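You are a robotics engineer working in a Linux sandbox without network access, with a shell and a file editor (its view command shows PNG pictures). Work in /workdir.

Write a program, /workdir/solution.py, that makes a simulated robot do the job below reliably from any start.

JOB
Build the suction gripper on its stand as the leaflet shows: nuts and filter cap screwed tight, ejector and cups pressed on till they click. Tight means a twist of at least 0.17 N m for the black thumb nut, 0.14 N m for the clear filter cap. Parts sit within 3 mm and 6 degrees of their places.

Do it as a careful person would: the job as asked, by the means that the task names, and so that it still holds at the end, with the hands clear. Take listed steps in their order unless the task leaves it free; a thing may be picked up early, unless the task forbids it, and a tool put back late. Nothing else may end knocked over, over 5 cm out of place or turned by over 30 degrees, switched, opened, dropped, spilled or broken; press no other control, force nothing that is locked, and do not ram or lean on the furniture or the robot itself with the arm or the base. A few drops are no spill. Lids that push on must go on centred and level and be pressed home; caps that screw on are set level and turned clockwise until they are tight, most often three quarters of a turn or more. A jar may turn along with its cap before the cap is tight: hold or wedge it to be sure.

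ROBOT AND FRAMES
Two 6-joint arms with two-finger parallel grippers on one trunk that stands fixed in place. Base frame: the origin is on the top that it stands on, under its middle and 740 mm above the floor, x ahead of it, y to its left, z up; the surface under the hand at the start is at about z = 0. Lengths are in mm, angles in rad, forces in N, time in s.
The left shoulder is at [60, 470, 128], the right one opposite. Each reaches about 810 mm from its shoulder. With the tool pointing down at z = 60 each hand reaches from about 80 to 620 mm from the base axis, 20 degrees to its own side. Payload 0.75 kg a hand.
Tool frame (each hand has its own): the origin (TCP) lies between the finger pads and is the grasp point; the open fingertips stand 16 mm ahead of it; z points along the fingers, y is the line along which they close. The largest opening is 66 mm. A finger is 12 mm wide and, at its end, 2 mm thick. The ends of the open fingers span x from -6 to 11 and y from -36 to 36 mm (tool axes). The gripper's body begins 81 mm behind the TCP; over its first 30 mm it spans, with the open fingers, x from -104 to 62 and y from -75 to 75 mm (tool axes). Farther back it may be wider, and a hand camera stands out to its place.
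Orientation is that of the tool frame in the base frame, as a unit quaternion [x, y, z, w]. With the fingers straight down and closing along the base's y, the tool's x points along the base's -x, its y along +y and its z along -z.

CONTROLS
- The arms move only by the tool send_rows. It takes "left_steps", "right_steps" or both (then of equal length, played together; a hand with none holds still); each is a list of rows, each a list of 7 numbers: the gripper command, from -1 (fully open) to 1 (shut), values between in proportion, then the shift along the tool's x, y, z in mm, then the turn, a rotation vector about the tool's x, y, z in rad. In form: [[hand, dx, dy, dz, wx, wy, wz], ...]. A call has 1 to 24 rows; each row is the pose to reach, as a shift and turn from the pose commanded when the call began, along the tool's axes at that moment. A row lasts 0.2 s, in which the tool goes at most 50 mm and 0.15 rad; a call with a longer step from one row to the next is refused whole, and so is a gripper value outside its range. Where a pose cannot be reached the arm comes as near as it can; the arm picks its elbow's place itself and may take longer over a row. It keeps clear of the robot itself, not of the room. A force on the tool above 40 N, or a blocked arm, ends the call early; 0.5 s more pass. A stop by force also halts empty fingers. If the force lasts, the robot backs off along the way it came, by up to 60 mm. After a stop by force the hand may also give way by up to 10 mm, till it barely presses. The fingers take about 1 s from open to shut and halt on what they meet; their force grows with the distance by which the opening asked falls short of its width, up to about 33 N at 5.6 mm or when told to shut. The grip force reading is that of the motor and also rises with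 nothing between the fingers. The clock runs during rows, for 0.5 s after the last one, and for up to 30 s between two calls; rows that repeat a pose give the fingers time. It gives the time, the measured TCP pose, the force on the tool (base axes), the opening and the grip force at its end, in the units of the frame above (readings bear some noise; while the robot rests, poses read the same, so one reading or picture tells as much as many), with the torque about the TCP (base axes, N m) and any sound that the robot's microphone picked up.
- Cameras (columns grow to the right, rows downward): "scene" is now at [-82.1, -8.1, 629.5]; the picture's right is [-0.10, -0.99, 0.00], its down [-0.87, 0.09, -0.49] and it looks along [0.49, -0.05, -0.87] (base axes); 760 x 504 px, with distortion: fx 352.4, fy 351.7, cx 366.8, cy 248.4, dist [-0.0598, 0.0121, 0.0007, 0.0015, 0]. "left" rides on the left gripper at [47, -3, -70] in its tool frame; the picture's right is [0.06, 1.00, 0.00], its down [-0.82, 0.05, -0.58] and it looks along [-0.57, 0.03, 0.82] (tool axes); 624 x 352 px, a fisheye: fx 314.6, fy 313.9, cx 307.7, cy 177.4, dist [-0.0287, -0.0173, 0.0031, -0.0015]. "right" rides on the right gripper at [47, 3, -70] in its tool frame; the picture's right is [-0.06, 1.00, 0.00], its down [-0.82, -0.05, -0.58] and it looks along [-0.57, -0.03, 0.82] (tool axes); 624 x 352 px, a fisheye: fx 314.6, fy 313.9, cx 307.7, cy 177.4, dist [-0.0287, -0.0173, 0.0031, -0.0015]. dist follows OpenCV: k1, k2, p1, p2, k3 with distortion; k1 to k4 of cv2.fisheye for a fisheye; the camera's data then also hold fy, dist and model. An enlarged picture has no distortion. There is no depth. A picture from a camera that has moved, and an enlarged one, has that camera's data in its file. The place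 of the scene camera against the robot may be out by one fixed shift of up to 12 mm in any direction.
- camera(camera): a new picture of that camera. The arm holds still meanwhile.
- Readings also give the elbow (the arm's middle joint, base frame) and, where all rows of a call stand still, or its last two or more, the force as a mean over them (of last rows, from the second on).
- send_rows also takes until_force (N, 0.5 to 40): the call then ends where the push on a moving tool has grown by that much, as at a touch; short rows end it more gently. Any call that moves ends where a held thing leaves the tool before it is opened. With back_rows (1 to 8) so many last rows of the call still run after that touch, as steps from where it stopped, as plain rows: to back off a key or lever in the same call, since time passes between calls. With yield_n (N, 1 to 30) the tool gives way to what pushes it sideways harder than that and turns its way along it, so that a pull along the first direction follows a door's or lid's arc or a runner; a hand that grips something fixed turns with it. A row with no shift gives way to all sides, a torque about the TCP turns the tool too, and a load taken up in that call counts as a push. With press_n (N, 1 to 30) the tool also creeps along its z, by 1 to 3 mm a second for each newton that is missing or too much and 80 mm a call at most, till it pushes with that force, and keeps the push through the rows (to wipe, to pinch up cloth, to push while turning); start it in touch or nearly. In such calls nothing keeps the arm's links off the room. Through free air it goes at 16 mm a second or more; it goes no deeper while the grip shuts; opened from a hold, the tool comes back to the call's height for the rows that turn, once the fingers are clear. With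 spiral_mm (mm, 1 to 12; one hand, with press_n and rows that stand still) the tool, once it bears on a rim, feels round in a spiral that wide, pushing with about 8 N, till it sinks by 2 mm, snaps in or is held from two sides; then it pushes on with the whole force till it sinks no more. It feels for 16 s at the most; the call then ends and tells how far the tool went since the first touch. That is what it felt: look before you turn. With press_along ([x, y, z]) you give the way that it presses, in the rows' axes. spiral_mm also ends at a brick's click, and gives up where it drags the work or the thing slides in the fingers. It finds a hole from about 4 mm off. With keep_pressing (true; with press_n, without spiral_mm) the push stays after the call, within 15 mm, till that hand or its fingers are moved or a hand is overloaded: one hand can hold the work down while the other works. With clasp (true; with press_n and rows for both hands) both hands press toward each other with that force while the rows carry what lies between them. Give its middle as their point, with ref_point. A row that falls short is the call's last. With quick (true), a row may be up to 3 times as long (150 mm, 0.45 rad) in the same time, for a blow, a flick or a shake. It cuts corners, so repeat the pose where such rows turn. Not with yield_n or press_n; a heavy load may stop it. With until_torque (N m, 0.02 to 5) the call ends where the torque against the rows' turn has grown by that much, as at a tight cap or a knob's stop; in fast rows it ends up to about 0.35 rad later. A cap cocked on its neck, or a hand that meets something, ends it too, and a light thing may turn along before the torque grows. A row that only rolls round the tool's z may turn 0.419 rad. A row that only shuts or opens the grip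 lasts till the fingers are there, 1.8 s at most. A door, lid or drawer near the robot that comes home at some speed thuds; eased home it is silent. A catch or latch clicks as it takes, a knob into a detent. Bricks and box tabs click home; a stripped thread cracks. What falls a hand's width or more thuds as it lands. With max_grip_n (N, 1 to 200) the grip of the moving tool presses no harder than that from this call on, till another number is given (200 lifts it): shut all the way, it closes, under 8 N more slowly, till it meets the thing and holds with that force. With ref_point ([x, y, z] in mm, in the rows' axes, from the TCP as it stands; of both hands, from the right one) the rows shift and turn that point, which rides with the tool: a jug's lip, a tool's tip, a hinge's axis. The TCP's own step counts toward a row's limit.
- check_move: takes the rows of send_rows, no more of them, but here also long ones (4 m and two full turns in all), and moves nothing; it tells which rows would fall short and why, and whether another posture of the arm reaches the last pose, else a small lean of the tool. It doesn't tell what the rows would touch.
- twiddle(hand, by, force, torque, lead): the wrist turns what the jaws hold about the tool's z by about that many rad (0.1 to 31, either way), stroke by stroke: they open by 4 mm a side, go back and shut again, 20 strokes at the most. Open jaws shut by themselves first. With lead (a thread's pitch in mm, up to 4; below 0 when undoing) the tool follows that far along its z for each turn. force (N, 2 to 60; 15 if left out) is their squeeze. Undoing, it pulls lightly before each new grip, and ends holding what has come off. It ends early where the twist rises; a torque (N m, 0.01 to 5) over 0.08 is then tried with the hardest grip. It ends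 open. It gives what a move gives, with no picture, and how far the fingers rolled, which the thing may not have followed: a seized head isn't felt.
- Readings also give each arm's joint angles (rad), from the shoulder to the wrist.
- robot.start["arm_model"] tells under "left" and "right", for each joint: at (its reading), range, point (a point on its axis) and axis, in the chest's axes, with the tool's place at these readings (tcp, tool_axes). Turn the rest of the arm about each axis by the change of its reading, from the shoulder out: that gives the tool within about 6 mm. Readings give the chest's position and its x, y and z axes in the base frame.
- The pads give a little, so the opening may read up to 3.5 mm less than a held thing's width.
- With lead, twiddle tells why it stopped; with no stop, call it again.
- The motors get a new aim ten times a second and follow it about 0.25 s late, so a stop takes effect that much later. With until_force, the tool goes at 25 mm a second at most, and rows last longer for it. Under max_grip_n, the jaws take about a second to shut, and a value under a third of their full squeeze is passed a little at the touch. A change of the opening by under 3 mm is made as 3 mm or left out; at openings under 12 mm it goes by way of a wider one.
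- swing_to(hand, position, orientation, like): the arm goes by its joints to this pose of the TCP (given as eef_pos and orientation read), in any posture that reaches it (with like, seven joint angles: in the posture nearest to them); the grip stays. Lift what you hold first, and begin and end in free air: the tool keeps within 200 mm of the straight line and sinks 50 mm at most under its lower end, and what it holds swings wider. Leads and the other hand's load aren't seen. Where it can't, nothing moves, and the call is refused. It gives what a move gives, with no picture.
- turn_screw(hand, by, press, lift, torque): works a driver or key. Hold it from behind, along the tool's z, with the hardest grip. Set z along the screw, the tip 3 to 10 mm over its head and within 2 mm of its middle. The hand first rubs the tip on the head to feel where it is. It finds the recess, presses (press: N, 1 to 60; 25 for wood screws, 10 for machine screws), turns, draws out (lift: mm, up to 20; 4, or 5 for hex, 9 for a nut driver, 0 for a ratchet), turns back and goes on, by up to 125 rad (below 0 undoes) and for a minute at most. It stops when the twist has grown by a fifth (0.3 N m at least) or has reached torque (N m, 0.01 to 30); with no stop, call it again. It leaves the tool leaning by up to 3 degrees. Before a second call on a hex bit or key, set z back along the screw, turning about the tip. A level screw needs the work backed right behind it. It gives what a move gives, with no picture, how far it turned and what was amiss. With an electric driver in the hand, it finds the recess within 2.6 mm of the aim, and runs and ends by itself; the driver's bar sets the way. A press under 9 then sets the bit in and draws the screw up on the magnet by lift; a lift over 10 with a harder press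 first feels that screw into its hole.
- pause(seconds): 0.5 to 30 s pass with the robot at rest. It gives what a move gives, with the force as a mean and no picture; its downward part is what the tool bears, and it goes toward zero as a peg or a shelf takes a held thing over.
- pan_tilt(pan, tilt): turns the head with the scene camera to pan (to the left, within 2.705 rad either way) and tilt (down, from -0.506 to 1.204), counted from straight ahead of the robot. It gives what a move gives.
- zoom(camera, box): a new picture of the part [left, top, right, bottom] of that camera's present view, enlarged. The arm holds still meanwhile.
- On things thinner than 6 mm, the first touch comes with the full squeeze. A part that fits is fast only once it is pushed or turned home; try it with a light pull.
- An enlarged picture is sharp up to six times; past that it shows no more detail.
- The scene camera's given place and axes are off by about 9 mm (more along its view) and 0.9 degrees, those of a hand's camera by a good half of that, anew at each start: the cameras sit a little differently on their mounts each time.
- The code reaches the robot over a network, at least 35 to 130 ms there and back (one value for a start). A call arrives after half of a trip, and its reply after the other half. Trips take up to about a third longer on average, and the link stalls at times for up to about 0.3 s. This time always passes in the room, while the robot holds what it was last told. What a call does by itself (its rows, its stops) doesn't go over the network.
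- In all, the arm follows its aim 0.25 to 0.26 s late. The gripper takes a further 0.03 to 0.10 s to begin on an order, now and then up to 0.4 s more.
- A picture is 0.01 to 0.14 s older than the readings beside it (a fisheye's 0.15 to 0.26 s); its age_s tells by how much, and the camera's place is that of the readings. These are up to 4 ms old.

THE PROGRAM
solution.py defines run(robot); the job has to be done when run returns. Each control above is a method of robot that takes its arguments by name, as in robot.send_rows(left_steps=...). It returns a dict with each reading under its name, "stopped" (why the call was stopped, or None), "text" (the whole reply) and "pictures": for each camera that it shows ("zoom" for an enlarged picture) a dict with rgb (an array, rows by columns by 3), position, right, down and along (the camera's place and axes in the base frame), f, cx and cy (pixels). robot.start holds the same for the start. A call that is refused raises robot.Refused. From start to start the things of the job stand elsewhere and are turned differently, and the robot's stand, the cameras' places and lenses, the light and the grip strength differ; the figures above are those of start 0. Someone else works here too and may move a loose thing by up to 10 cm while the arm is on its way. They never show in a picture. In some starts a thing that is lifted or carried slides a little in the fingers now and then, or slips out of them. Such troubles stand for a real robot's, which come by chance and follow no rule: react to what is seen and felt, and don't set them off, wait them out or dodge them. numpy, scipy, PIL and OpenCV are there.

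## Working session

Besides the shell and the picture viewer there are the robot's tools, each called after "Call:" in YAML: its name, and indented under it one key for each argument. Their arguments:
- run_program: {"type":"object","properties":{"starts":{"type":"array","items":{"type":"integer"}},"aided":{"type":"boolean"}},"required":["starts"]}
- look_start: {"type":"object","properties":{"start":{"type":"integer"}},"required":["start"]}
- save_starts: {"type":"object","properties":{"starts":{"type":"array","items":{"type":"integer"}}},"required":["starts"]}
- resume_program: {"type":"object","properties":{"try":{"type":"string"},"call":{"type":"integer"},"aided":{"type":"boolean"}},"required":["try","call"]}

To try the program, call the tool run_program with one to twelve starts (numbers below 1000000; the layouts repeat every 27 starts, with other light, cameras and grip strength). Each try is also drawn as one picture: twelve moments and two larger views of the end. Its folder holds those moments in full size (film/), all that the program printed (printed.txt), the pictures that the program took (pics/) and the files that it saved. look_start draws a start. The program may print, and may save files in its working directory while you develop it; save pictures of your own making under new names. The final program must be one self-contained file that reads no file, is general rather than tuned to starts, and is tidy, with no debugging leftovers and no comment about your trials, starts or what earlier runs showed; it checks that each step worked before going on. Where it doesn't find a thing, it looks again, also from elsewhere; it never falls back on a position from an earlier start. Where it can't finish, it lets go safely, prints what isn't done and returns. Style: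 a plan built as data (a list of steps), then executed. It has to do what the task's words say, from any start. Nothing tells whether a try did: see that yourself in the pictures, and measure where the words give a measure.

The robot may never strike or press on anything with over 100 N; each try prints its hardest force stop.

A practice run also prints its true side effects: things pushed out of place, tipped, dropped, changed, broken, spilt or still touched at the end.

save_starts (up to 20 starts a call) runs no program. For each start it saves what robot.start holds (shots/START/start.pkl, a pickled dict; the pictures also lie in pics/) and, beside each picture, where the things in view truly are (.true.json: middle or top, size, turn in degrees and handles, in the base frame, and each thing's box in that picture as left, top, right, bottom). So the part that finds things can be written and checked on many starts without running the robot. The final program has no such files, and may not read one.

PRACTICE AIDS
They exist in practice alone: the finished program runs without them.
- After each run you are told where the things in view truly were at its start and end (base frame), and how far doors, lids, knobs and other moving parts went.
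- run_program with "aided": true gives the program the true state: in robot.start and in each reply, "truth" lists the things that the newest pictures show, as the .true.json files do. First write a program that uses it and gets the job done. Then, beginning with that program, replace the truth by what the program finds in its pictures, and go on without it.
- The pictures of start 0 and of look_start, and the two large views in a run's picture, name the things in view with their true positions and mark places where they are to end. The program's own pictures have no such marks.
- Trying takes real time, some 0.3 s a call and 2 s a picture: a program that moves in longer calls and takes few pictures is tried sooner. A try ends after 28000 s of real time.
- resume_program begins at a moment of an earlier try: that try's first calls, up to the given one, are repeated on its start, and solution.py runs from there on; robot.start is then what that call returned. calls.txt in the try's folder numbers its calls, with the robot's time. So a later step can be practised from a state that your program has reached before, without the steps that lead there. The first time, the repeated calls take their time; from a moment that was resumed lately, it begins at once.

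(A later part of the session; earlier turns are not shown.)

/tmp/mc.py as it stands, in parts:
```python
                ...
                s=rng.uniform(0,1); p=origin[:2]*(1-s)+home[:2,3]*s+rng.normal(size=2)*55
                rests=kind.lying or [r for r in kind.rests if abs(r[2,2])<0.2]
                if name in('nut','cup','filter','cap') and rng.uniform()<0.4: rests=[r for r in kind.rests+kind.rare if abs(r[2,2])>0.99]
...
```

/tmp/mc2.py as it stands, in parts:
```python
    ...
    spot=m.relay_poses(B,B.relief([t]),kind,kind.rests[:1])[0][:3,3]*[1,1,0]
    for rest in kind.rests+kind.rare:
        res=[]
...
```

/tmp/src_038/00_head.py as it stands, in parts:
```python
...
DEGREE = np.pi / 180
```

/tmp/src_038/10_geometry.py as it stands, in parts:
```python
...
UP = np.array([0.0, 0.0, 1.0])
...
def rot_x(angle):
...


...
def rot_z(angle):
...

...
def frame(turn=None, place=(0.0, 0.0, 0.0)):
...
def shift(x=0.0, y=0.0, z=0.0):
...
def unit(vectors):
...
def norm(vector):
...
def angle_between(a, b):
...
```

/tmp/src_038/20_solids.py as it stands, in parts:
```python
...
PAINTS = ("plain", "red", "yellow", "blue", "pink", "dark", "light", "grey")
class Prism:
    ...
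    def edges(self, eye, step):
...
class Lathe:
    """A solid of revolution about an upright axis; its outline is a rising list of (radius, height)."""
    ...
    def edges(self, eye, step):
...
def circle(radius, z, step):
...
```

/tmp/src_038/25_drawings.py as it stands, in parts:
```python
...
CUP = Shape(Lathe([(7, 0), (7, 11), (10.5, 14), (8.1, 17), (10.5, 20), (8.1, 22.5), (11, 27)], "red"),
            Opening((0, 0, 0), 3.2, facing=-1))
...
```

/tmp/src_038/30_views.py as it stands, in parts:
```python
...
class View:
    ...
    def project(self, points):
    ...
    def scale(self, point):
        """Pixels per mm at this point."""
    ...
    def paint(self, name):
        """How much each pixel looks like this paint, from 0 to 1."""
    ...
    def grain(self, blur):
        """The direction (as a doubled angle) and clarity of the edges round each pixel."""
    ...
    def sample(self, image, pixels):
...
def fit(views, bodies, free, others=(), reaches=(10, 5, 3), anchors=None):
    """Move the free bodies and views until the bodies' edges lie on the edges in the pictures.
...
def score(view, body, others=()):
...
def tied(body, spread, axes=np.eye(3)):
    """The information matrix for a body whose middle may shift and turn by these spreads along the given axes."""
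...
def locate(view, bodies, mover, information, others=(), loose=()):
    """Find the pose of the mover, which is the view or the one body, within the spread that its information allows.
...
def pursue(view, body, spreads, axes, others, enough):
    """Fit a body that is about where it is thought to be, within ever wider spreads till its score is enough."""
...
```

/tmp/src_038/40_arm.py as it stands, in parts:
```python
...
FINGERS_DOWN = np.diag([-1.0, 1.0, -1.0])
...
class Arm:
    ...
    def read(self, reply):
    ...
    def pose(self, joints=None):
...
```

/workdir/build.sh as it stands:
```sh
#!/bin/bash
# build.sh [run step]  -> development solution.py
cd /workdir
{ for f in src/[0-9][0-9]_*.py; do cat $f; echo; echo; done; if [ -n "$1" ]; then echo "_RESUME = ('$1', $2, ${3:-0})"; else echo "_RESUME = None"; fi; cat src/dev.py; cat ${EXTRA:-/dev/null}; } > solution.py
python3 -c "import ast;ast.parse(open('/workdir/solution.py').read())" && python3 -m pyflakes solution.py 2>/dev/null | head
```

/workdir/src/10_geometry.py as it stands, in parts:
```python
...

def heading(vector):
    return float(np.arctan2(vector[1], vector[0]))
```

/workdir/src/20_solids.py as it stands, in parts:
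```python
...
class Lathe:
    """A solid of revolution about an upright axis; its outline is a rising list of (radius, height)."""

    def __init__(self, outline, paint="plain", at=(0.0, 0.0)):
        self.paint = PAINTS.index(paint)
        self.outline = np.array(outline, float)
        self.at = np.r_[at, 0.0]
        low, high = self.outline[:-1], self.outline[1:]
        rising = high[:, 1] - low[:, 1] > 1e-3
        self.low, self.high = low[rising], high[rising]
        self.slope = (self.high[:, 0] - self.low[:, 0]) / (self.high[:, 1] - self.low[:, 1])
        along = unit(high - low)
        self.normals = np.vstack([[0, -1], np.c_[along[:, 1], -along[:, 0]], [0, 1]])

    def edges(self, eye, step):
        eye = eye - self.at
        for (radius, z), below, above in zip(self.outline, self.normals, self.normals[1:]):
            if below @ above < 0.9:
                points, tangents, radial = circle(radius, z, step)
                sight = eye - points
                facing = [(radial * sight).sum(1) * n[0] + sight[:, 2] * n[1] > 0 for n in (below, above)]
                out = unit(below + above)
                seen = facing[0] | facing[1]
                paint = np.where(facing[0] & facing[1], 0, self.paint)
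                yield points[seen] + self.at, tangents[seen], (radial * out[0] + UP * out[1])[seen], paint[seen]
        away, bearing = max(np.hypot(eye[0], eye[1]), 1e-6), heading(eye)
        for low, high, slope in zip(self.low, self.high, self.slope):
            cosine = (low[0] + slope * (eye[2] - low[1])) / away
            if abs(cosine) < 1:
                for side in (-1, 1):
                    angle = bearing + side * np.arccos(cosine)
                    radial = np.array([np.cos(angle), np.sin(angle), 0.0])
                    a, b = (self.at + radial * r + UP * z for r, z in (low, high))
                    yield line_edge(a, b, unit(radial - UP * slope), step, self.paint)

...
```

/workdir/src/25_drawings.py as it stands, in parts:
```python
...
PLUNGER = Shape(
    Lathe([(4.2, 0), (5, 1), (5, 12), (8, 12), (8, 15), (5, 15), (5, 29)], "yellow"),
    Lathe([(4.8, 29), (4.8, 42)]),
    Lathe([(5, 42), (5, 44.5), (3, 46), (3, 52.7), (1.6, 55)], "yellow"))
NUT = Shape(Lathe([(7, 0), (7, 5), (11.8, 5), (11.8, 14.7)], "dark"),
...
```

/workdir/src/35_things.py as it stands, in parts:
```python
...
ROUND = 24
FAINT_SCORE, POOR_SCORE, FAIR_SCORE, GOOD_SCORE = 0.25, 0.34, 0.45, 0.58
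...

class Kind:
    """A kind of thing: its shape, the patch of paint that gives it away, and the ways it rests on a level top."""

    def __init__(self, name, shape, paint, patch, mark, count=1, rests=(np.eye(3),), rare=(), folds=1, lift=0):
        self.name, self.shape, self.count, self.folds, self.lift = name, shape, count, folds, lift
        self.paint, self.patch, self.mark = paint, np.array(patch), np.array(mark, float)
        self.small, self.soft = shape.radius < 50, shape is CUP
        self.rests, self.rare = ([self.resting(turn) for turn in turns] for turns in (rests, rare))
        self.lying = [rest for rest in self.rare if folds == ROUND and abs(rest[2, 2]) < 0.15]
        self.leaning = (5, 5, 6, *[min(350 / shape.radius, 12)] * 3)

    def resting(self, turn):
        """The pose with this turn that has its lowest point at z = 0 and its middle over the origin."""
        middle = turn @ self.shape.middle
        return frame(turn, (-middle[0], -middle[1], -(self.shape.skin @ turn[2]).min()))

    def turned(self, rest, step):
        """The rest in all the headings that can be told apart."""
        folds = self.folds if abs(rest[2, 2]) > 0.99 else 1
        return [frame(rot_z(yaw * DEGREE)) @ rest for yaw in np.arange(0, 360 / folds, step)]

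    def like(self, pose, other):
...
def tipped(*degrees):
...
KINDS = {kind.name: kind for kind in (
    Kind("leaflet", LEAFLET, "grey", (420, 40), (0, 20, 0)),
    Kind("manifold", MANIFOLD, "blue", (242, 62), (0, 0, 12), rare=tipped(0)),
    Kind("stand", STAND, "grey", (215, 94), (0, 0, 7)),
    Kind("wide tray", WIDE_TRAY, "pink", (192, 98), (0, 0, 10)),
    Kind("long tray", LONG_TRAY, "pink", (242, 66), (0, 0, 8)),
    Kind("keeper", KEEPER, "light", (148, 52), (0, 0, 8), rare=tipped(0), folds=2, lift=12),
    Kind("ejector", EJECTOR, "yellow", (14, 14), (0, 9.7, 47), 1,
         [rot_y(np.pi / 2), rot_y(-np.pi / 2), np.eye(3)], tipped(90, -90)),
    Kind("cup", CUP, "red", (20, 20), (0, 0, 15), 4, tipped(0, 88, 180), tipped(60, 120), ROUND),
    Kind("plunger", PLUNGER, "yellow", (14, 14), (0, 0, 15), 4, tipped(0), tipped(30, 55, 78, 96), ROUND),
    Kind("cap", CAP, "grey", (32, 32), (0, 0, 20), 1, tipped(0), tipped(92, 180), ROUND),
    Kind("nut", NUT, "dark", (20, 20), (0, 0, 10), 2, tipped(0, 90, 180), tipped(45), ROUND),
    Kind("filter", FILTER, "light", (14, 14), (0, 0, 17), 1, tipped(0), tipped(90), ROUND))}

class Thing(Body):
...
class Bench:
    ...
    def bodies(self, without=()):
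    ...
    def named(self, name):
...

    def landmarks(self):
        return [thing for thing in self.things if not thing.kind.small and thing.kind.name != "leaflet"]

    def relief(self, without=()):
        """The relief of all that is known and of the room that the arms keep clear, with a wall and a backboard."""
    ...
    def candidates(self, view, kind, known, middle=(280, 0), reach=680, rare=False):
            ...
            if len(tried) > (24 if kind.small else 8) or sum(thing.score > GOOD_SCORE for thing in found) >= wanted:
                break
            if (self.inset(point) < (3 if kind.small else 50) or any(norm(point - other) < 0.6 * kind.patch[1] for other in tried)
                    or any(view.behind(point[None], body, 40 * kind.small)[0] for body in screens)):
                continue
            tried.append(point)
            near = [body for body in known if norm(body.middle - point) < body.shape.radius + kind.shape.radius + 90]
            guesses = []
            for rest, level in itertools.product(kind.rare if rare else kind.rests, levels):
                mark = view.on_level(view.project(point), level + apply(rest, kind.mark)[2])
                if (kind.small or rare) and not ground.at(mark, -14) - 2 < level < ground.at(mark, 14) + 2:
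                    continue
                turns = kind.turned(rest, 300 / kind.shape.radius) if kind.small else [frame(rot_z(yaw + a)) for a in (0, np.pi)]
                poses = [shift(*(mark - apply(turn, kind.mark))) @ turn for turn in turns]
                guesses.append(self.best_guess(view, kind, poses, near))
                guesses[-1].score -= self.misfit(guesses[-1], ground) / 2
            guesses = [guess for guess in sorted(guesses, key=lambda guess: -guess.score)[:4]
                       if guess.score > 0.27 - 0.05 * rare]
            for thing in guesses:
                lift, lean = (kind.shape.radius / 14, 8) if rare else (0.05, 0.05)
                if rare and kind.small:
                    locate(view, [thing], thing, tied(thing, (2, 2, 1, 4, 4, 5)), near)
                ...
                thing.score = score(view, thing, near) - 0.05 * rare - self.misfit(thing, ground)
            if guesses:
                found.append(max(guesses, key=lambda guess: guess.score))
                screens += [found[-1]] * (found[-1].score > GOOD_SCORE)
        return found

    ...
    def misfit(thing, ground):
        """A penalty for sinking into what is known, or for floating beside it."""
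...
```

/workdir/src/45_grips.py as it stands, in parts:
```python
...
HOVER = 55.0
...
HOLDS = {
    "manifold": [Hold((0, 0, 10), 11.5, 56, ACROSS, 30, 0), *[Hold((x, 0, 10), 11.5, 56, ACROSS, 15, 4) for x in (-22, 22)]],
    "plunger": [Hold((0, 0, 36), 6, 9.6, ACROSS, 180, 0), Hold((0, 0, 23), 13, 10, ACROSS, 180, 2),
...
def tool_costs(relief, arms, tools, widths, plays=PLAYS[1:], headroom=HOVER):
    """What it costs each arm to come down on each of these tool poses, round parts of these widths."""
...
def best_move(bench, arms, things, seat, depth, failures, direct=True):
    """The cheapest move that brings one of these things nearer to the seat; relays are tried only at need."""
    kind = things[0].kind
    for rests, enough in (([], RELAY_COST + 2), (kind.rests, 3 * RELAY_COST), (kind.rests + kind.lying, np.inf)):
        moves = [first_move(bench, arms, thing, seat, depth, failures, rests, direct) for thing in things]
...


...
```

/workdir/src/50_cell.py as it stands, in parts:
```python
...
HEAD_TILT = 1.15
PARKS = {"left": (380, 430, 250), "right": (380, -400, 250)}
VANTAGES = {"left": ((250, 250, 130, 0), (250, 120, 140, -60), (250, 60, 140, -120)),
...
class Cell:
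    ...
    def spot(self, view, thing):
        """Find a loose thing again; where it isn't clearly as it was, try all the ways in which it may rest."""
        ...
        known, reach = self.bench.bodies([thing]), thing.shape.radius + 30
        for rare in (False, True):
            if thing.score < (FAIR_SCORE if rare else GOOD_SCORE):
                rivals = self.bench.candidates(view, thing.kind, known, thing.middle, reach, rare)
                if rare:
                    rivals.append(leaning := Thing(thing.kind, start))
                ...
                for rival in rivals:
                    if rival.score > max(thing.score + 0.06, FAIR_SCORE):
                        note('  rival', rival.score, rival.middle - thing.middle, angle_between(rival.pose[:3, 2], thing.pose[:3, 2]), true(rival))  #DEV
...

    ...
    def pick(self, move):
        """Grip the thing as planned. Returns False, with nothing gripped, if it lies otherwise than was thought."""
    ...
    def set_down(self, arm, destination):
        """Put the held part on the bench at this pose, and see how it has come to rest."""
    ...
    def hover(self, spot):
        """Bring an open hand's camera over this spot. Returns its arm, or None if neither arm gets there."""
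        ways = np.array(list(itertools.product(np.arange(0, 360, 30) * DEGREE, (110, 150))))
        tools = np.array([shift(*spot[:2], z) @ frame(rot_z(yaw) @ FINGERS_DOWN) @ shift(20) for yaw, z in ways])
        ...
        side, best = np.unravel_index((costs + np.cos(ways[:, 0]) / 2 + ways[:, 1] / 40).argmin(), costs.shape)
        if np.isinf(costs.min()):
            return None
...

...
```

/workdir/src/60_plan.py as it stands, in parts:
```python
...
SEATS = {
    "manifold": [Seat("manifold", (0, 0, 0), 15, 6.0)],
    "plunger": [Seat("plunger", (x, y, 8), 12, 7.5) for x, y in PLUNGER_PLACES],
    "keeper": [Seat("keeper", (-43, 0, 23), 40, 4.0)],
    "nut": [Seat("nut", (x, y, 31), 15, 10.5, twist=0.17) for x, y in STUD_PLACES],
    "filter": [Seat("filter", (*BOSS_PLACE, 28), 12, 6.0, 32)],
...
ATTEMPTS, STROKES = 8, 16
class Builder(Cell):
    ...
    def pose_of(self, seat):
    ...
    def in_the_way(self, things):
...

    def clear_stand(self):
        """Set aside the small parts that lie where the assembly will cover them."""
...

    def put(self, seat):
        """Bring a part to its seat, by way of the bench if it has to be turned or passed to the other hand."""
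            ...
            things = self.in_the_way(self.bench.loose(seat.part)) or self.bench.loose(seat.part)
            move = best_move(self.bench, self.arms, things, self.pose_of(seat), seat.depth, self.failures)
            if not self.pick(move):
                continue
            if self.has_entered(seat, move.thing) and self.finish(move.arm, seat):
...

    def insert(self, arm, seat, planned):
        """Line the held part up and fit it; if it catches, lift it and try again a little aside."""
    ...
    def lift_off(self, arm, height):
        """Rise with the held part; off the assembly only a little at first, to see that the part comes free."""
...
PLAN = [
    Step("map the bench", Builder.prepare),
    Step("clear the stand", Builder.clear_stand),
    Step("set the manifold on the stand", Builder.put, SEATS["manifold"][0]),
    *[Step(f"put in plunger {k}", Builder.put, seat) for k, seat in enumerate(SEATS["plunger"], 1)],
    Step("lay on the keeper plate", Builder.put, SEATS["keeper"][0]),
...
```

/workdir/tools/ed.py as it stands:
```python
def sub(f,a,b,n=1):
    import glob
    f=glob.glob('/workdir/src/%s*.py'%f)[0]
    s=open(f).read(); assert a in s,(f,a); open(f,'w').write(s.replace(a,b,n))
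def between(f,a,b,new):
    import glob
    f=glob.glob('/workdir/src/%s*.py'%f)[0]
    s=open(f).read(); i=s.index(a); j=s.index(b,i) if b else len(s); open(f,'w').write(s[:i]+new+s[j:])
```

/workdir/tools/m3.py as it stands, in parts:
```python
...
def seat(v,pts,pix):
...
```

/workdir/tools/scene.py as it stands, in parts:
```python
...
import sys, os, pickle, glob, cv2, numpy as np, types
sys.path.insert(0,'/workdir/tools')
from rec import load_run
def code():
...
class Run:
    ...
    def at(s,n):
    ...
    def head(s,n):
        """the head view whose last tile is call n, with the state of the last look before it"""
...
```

View /tmp/a.png

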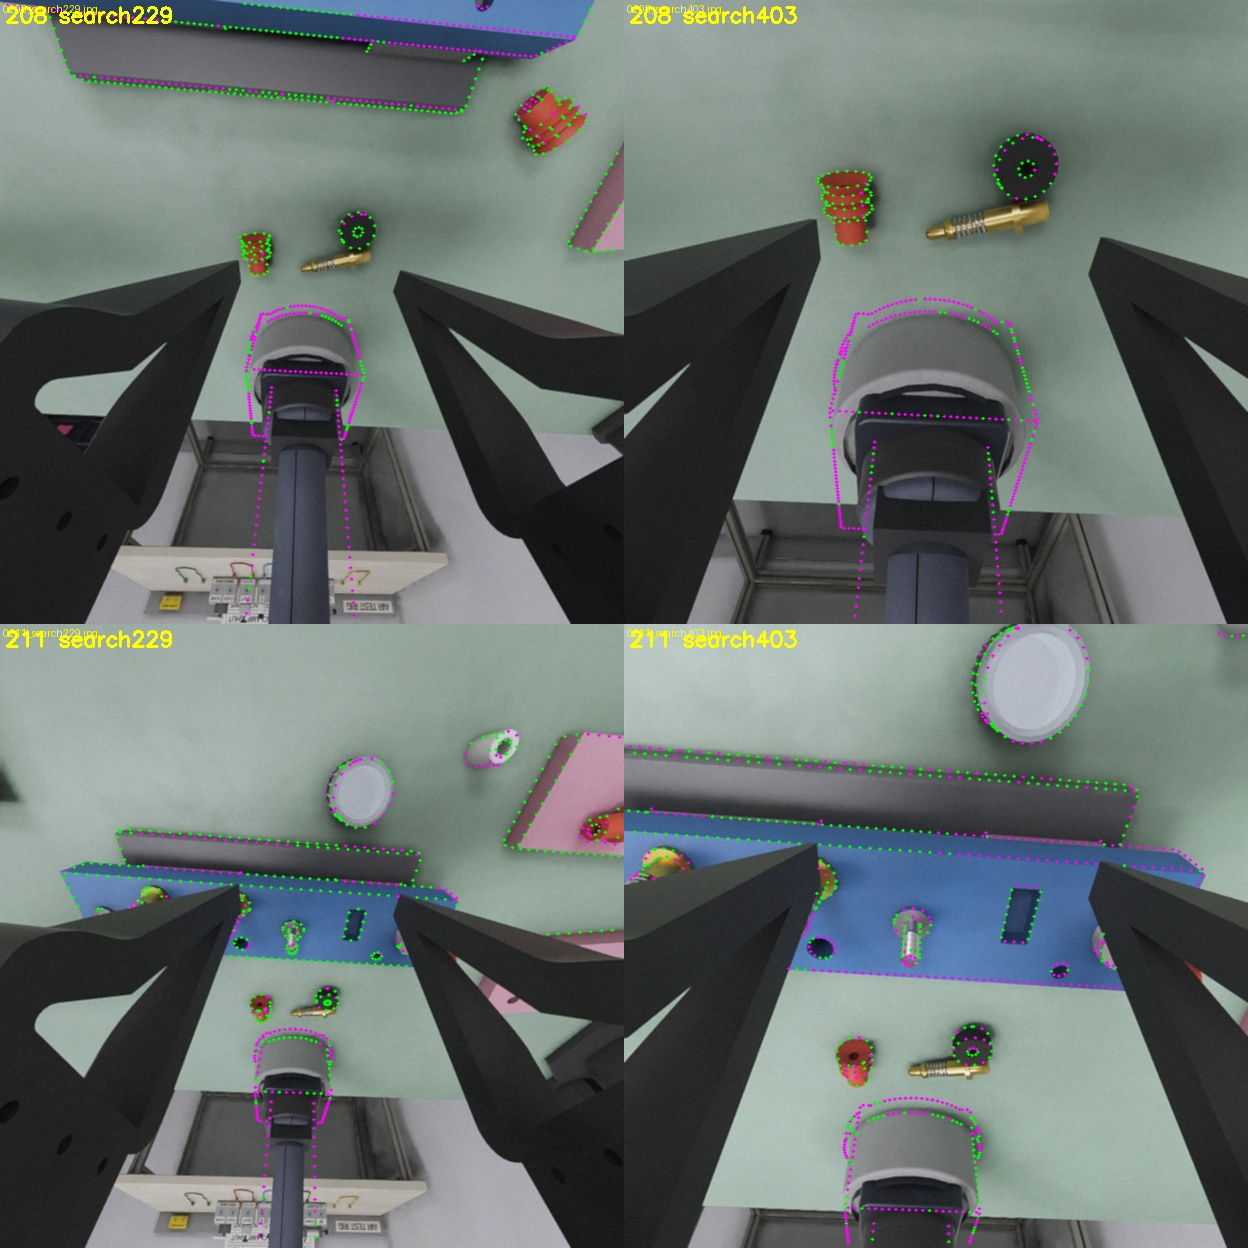

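```bash
cd /workdir; cat > /tmp/t12.py <<'E'
import sys,re; sys.path.insert(0,'/workdir/tools')
from scene import *
m=code()
R=Run(m,'039_start90'); kind=m.KINDS['plunger']; ims=[]
def crop(view,t,B,half=(80,40),z=5):
    p=view.project(t.middle).astype(int); pad=np.pad(view.rgb,((100,100),(100,100),(0,0))); q=p+100
    c=cv2.resize(pad[q[1]-half[1]:q[1]+half[1],q[0]-half[0]:q[0]+half[0],::-1].clip(0,255).astype(np.uint8),None,fx=z,fy=z)
    y=np.pad(view.paint('yellow'),100); y=cv2.resize((y[q[1]-half[1]:q[1]+half[1],q[0]-half[0]:q[0]+half[0]]*255).astype(np.uint8),None,fx=z,fy=z)
    P,uv,nr,pt=view.edges(t,B.bodies(),6); blur=np.clip(0.5*view.scale(t.middle),1,1.5)
    w=np.c_[nr[:,0]**2-nr[:,1]**2,2*nr[:,0]*nr[:,1]]; g=(view.sample(view.grain(blur),uv[None])[0]*w).sum(1)
    o=nr*(1.5+blur); ins,out=(view.sample(view.paint('yellow'),(uv+k*o)[None])[0] for k in (-1,1))
    print(len(P),'lines',g.mean(),'outline',g[pt>0].mean(),(pt>0).sum(),'inner',g[pt==0].mean(),'in',ins[pt>0].mean(),'out',out[pt>0].mean())
    y=cv2.cvtColor(y,cv2.COLOR_GRAY2BGR)
    for u,v,k in zip(uv,g,pt):
        cv2.circle(c,tuple(((u-p+half+.5)*z).astype(int)),4 if k else 2,(0,255,0) if v>0.4 else (0,255,255) if v>0 else (0,0,255),-1)
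        if k: cv2.circle(y,tuple(((u-p+half+.5)*z).astype(int)),3,(0,0,255),-1)
    return np.hstack([c,y])
for n in (229,208,237):
    if n==229: b,view=R.head(n)
    else: b,arm,view=R.at(n)
    B=b.bench; B.things=[t for t in B.things if t.fitted or t.kind.name!='plunger']
    t=m.Thing(kind,m.shift(105,-18)@m.frame(m.rot_z((108+90)*m.DEGREE))@kind.resting(m.rot_x(96*m.DEGREE)))
    s=m.pursue(view,t,[(3,3,1,2,2,4)],np.eye(3),B.bodies(),1); print(n,s,t.middle,view.scale(t.middle))
    ims.append(crop(view,t,B))
cv2.imwrite('/tmp/a.png',np.vstack(ims))
b.seated={m.SEATS['manifold'][0]:B.named('manifold')[0]}; seat=m.PLAN[6].seat; allt=B.things
for drop in ([],['nut'],['cup'],['nut','cup']):
    B.things=[x for x in allt if not (x.kind.name in drop and m.norm(x.middle-t.middle)<90)]+[t]
    mv=m.best_move(B,b.arms,[t],b.pose_of(seat),seat.depth,[]); print(drop,mv.cost,mv.final,mv.hold.point)
E
python3 /tmp/t12.py
```

```text
229 0.34704879499398744 [104.8 -18.4   6.9] 1.6384398200798391
88 lines 0.14291036048115277 outline 0.3479068266553463 48 inner -0.10308539892787945 in 0.7607763 out 0.14230703
208 0.4424459952591122 [104.7 -18.9   7.2] 2.213807599717133
110 lines 0.20155432855050617 outline 0.4278234188504585 65 inner -0.12527880188275825 in 0.811915 out 0.10377184
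237 0.4853139809690989 [104.3 -19.    6.8] 2.219184481425809
106 lines 0.25139538443907994 outline 0.4725630047227951 61 inner -0.04840961194551156 in 0.82069784 out 0.070668384
[] inf True (0, 0, 36)
['nut'] 11.296539086758436 False (0, 0, 23)
['cup'] inf True (0, 0, 36)
['nut', 'cup'] 11.296539086758436 False (0, 0, 23)
```

View /tmp/a.png

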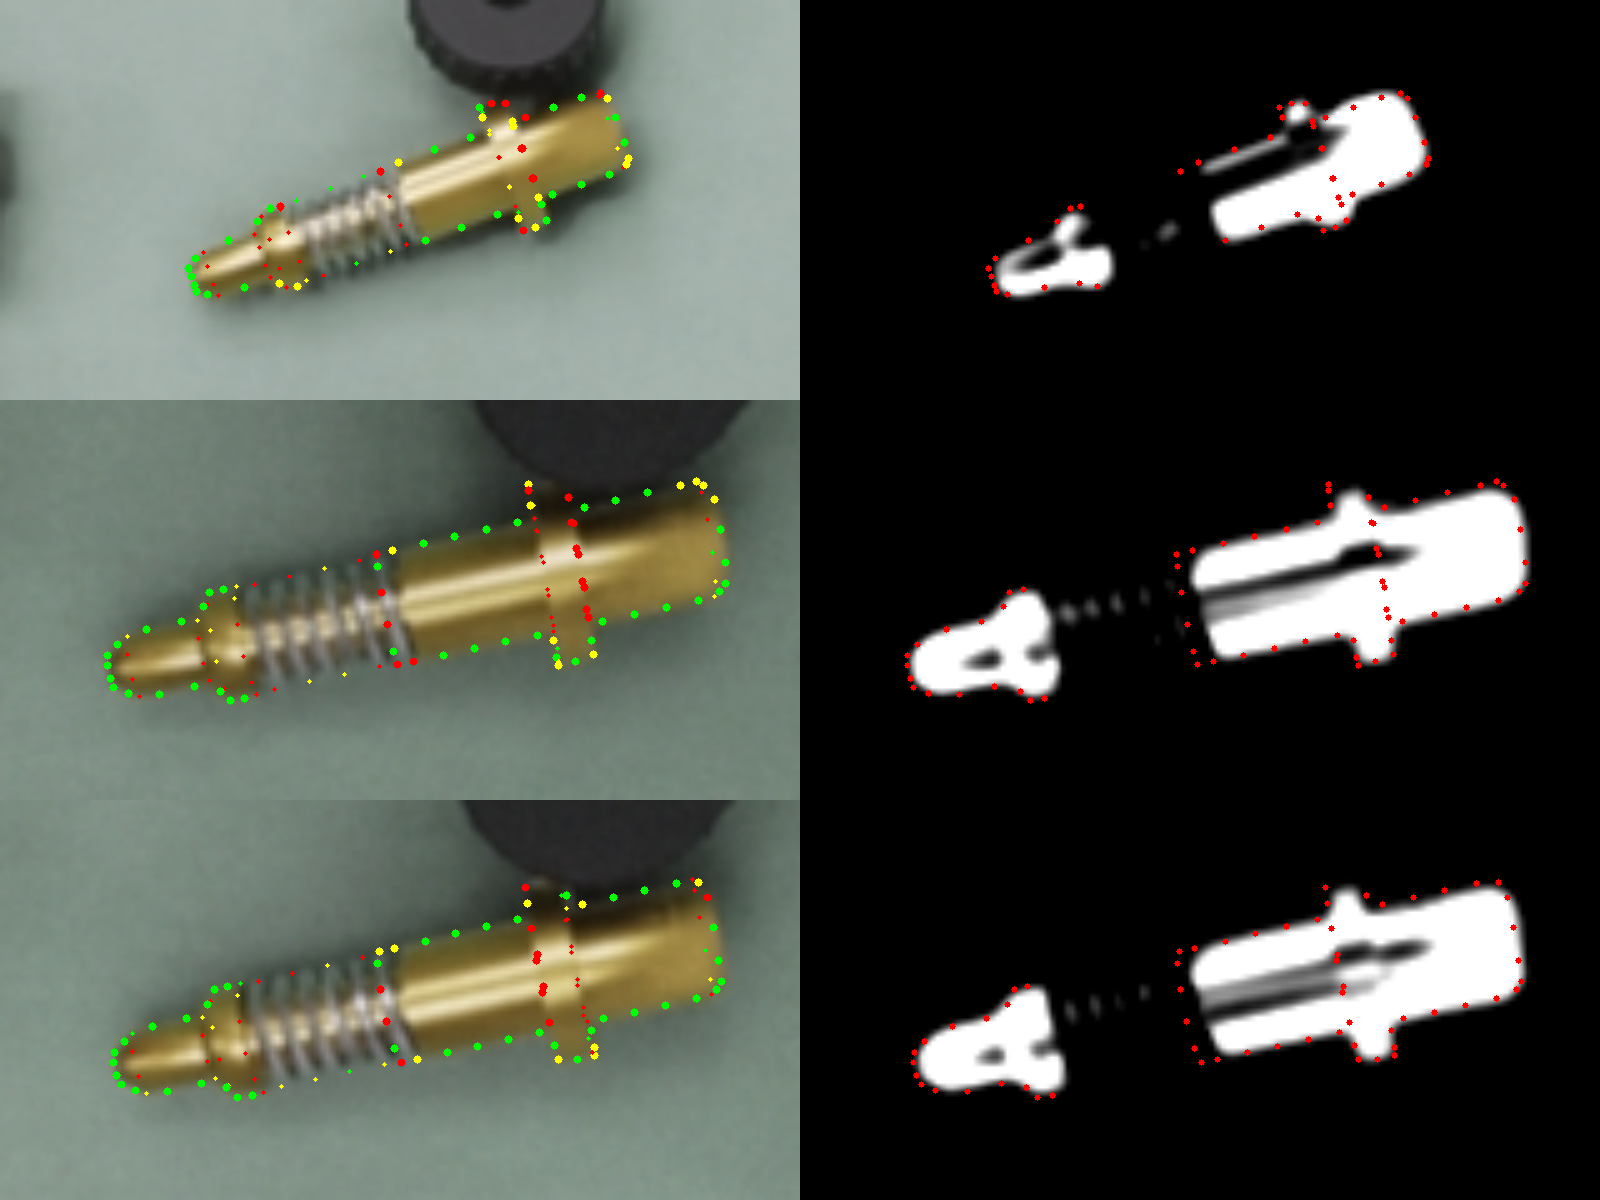

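```bash
cd /workdir; python3 - <<'E'
exec(open('tools/ed.py').read())
sub('20','''    """A solid of revolution about an upright axis; its outline is a rising list of (radius, height)."""

    def __init__(self, outline, paint="plain", at=(0.0, 0.0)):
        self.paint = PAINTS.index(paint)
''','''    """A solid of revolution about an upright axis; its outline is a rising list of (radius, height).

    Seen from the side, the creases of a shiny one are lost in its highlight.
    """

    def __init__(self, outline, paint="plain", at=(0.0, 0.0), shiny=False):
        self.paint, self.shiny = PAINTS.index(paint), shiny
''')
sub('20','''                seen = facing[0] | facing[1]
''','''                seen = facing[0] | facing[1]
                if self.shiny and abs(eye[2] - z) < 0.45 * norm(eye):
                    seen = (facing[0] != facing[1]) & (radial @ unit(eye) < 0.8)
''')
sub('25','''(5, 15), (5, 29)], "yellow"),''','''(5, 15), (5, 29)], "yellow", shiny=True),''')
sub('25','''    Lathe([(4.8, 29), (4.8, 42)]),''','''    Lathe([(4.8, 29), (4.8, 42)], shiny=True),''')
sub('25','''(1.6, 55)], "yellow"))''','''(1.6, 55)], "yellow", shiny=True))''')
between('60','    def clear_stand(self):','    def put(self','''    def plan_move(self, things, seat, direct=True):
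        return best_move(self.bench, self.arms, things, self.pose_of(seat), seat.depth, self.failures, direct)

    def set_aside(self, things):
        """Move the handiest of these small parts to a bare place. Returns False if none can be taken."""
        moves = [self.plan_move([thing], SEATS[thing.kind.name][0], direct=False) for thing in things]
        move = min(moves, key=lambda move: move.cost, default=None)
        if move is None or np.isinf(move.cost):
            return False
        if self.pick(move):
            self.lift_off(move.arm, HOVER)
            self.set_down(move.arm, move.destination)
        return True

    def clear_stand(self):
        """Set aside the small parts that lie where the assembly will cover them."""
        for _ in range(2 * ATTEMPTS):
            if not self.set_aside(self.in_the_way(thing for thing in self.bench.things if thing.kind.small)):
                break

''')
sub('60','''            move = best_move(self.bench, self.arms, things, self.pose_of(seat), seat.depth, self.failures)
            if not self.pick(move):
''','''            move = self.plan_move(things, seat)
            if np.isinf(move.cost) and self.set_aside(self.bench.beside(things)) or not self.pick(move):
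''')
sub('35','''    def landmarks(self):''','''    def beside(self, things):
        """The loose small parts that may keep the fingers from any of these things."""
        return [other for other in self.things if other.kind.small and not other.fitted and other not in things
                and any(np.linalg.norm(thing.skin - other.middle, axis=1).min() < 45 for thing in things)]

    def landmarks(self):''')
between('50','''        ways = np.array(list(itertools.product(np.arange(0, 360, 30) * DEGREE, (110, 150))))''','''        if np.isinf(costs.min()):''','''        ways = np.array([(yaw * DEGREE, *way) for yaw in range(0, 360, 30) for way in STAND_OFFS])
        tools = np.array([shift(*spot[:2], z) @ frame(rot_z(yaw) @ FINGERS_DOWN) @ shift(x) for yaw, x, z, _ in ways])
        costs = 3 * tool_costs(self.bench.relief(), self.arms, tools, np.full(len(tools), 52.0), headroom=0)
        side, best = np.unravel_index((costs + np.cos(ways[:, 0]) / 2 + ways[:, 3]).argmin(), costs.shape)
''')
sub('50','''PARKS = {''','''STAND_OFFS = ((20, 110, 0.0), (20, 150, 1.5), (110, 130, 2.5))
PARKS = {''')
E
python3 /tmp/t12.py;  python3 /tmp/t11.py | grep -v guess
```

```text
229 0.505994698335958 [104.9 -18.5   6.6] 1.637723994623724
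45 lines 0.40584241773432617 outline 0.39565821189581274 39 inner 0.4720397556846636 in 0.76817584 out 0.06716365
208 0.6099511021584796 [104.5 -19.2   6.4] 2.204069290944884
61 lines 0.45597259262627376 outline 0.5290185875150788 53 inner -0.02795712351206006 in 0.8557441 out 0.05015777
237 0.6657573159010906 [103.9 -19.2   5.7] 2.20568664803407
57 lines 0.5220996809493242 outline 0.5967128041660708 49 inner 0.0650943012467521 in 0.8751407 out 5.5188808e-05
[] inf True (0, 0, 36)
['nut'] 11.346566662154059 False (0, 0, 23)
['cup'] inf True (0, 0, 36)
['nut', 'cup'] 11.346566662154059 False (0, 0, 23)
204 1057.8222222222223 [2053 1153] 5.2 [([103.0, -18.0, 10.0], 80, 113, 0.53), ([652.0, -417.0, 26.0], 28, 143, 0.35), ([646.0, -500.0, 26.0], 25, 164, 0.34), ([655.0, -484.0, 7.0], 91, -90, 0.32), ([655.0, -484.0, 7.0], 91, -90, 0.32), ([656.0, -444.0, 7.0], 91, -99, 0.31), ([92.0, -2.0, 25.0], 24, 145, 0.29)]
228 229.2 [624 624] 1.6 [([105.0, -16.0, 6.0], 94, 110, 0.56), ([104.0, -21.0, 13.0], 83, -78, 0.26)]
242 229.2 [624 624] 1.6 [([105.0, -15.0, 6.0], 94, 109, 0.55), ([101.0, -22.0, 18.0], 54, -90, 0.24)]
```

```bash
cd /workdir; python3 - <<'E'
exec(open('tools/ed.py').read())
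between('35','''class Kind:''','''    def resting(self''','''class Kind:
    """A kind of thing: its shape, the patch of paint that gives it away, and the ways in which it may lie.

    These are its usual rests on a level top, its odd ones, and its leans against something else.
    """

    def __init__(self, name, shape, paint, patch, mark, count=1, rests=(np.eye(3),), odd=(), leans=(), folds=1, lift=0):
        self.name, self.shape, self.count, self.folds, self.lift = name, shape, count, folds, lift
        self.paint, self.patch, self.mark = paint, np.array(patch), np.array(mark, float)
        self.small, self.soft = shape.radius < 50, shape is CUP
        self.rests, self.odd, self.leans = ([self.resting(turn) for turn in turns] for turns in (rests, odd, leans))
        self.leaning = (5, 5, 6, *[min(350 / shape.radius, 12)] * 3)

''')
sub('35','''    def turned(self, rest, step):''','''    def steady(self, pose):
        """Whether a level top alone would hold it so."""
        return any(abs(tilt_of(pose) - tilt_of(rest)) < 4 * DEGREE for rest in self.rests + self.odd)

    def turned(self, rest, step):''')
sub('10','''def heading(vector):''','''def tilt_of(pose):
    return angle_between(pose[:3, 2], UP)


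def heading(vector):''')
sub('35','(0, 0, 12), rare=tipped(0))','(0, 0, 12), leans=tipped(0))')
sub('35','(0, 0, 8), rare=tipped(0), folds','(0, 0, 8), leans=tipped(0), folds')
sub('35','tipped(0, 88, 180), tipped(60, 120), ROUND','tipped(0, 88, 180), (), tipped(60, 120), ROUND')
sub('35','tipped(0), tipped(30, 55, 78, 96), ROUND','tipped(0), tipped(96), tipped(30, 55, 78), ROUND')
sub('35','tipped(92, 180), ROUND','tipped(92, 180), (), ROUND')
sub('35','tipped(0, 90, 180), tipped(45), ROUND','tipped(0, 90, 180), (), tipped(45), ROUND')
sub('35','tipped(0), tipped(90), ROUND','tipped(0), tipped(90), (), ROUND')
sub('35','itertools.product(kind.rare if rare else kind.rests, levels)','itertools.product(kind.odd + kind.leans if rare else kind.rests, levels)')
between('35','''                lift, lean = (kind.shape.radius / 14, 8) if rare''','''            if guesses:''','''                leaning = rare and not (kind.small and kind.steady(thing.pose))
                lift, lean = (kind.shape.radius / 14, 8) if leaning else (0.05, 0.05)
                if rare and kind.small:
                    locate(view, [thing], thing, tied(thing, (2, 2, lift / 2, lean / 2, lean / 2, 5)), near)
                fit([view], [thing], {thing: tied(thing, (4, 4, lift, lean, lean, 10))}, near, (7, 4, 2))
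                thing.score = score(view, thing, near) - 0.02 * rare - 0.05 * leaning - self.misfit(thing, ground)
''')
sub('45','kind.rests + kind.lying','kind.rests + kind.odd')
sub('50','''        for rare in (False, True):
            if thing.score < (FAIR_SCORE if rare else GOOD_SCORE):
''','''        for rare in (False, True):
            steady = thing.kind.steady(thing.pose)
            if thing.score < (FAIR_SCORE if rare else GOOD_SCORE) or not steady:
''')
sub('50','max(thing.score + 0.06, FAIR_SCORE)','max(thing.score + 0.06 * steady, FAIR_SCORE)')
E
grep -n "\.rare\|\.lying" src/*.py tools/*.py; sed -i 's/kind.lying or/kind.odd[:1] or/; s/kind.rests+kind.rare/kind.rests+kind.odd+kind.leans/' /tmp/mc.py /tmp/mc2.py; python3 /tmp/t11.py | grep -v guess; ./build.sh 038_start90 6 204
```

```text
204 1057.8222222222223 [2053 1153] 5.3 [([105.0, -19.0, 7.0], 96, 108, 0.54), ([652.0, -417.0, 27.0], 27, 142, 0.33), ([646.0, -499.0, 25.0], 25, 165, 0.32), ([655.0, -486.0, 7.0], 96, -84, 0.3), ([655.0, -486.0, 7.0], 96, -84, 0.3), ([657.0, -444.0, 7.0], 96, -95, 0.33), ([102.0, -18.0, 7.0], 96, -66, 0.35)]
228 229.2 [624 624] 1.6 [([105.0, -16.0, 7.0], 96, 109, 0.57), ([104.0, -21.0, 12.0], 83, -78, 0.25)]
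242 229.2 [624 624] 1.8 [([105.0, -16.0, 7.0], 96, 109, 0.56), ([101.0, -22.0, 18.0], 54, -90, 0.23)]
```

Call:
resume_program:
  try: "038_start90"
  call: 204
  aided: true

```text
start 90: the program ran to its end; ended at 1606 s after 753 calls; force stops 0; side effects: none; picture: runs/040_start90/film.png
truly, at the start (base frame, mm): blue manifold middle [124.0, 278.0, 23.0], turned 171.0 degrees; keeper plate middle [324.0, 278.0, 16.0], turned -88.0 degrees; white filter middle [350.0, -95.0, 11.0], turned -20.0 degrees; brass plunger middle [165.0, 161.0, 28.0], turned 124.0 degrees; brass plunger middle [80.0, -268.0, 28.0], turned 102.0 degrees; brass plunger middle [489.0, -204.0, 28.0], turned 31.0 degrees; brass plunger middle [444.0, -206.0, 28.0], turned -112.0 degrees; black thumb nut middle [175.0, -19.0, 8.0], turned -64.0 degrees; black thumb nut middle [351.0, -417.0, 8.0], turned 167.0 degrees; clear filter cap middle [324.0, -22.0, 18.0], turned -137.0 degrees; vacuum ejector middle [517.0, -313.0, 9.0], turned -44.0 degrees; red suction cup middle [108.0, 42.0, 10.0], turned -177.0 degrees; red suction cup middle [262.0, -336.0, 10.0], turned 148.0 degrees; red suction cup middle [319.0, -185.0, 24.0], turned 103.0 degrees; red suction cup middle [200.0, -117.0, 10.0], turned 62.0 degrees; leaflet middle [514.0, 93.0, 133.0], turned -85.0 degrees
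truly, at the end (base frame, mm): blue manifold middle [245.0, 29.0, 51.0], turned -90.0 degrees; keeper plate middle [245.0, 72.0, 55.0], turned -90.0 degrees; white filter middle [245.0, -72.0, 67.0], turned -95.0 degrees; brass plunger middle [261.0, 96.0, 64.0], turned -27.0 degrees; brass plunger middle [229.0, 47.0, 64.0], turned 90.0 degrees; brass plunger middle [229.0, 97.0, 64.0], turned -89.0 degrees; brass plunger middle [261.0, 46.0, 64.0], turned -67.0 degrees; black thumb nut middle [246.0, 133.0, 66.0], turned -21.0 degrees; black thumb nut middle [245.0, 11.0, 67.0], turned 167.0 degrees; clear filter cap middle [244.0, -72.0, 66.0], turned -105.0 degrees; vacuum ejector middle [244.0, -30.0, 69.0], turned -90.0 degrees; red suction cup middle [261.0, 46.0, 95.0], turned -70.0 degrees; red suction cup middle [262.0, 96.0, 96.0], turned -44.0 degrees; red suction cup middle [229.0, 97.0, 95.0], turned -176.0 degrees; red suction cup middle [229.0, 47.0, 95.0], turned -162.0 degrees; fittings holder middle [328.0, -261.0, 7.0], turned -89.0 degrees
put in plunger 4: the plunger slipped out of the fingers
put in plunger 4: the plunger slipped out of the fingers
put in plunger 4: the fingers didn't close on the plunger as they should
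put in plunger 4: the fingers didn't close on the plunger as they should
The suction gripper is built.
```

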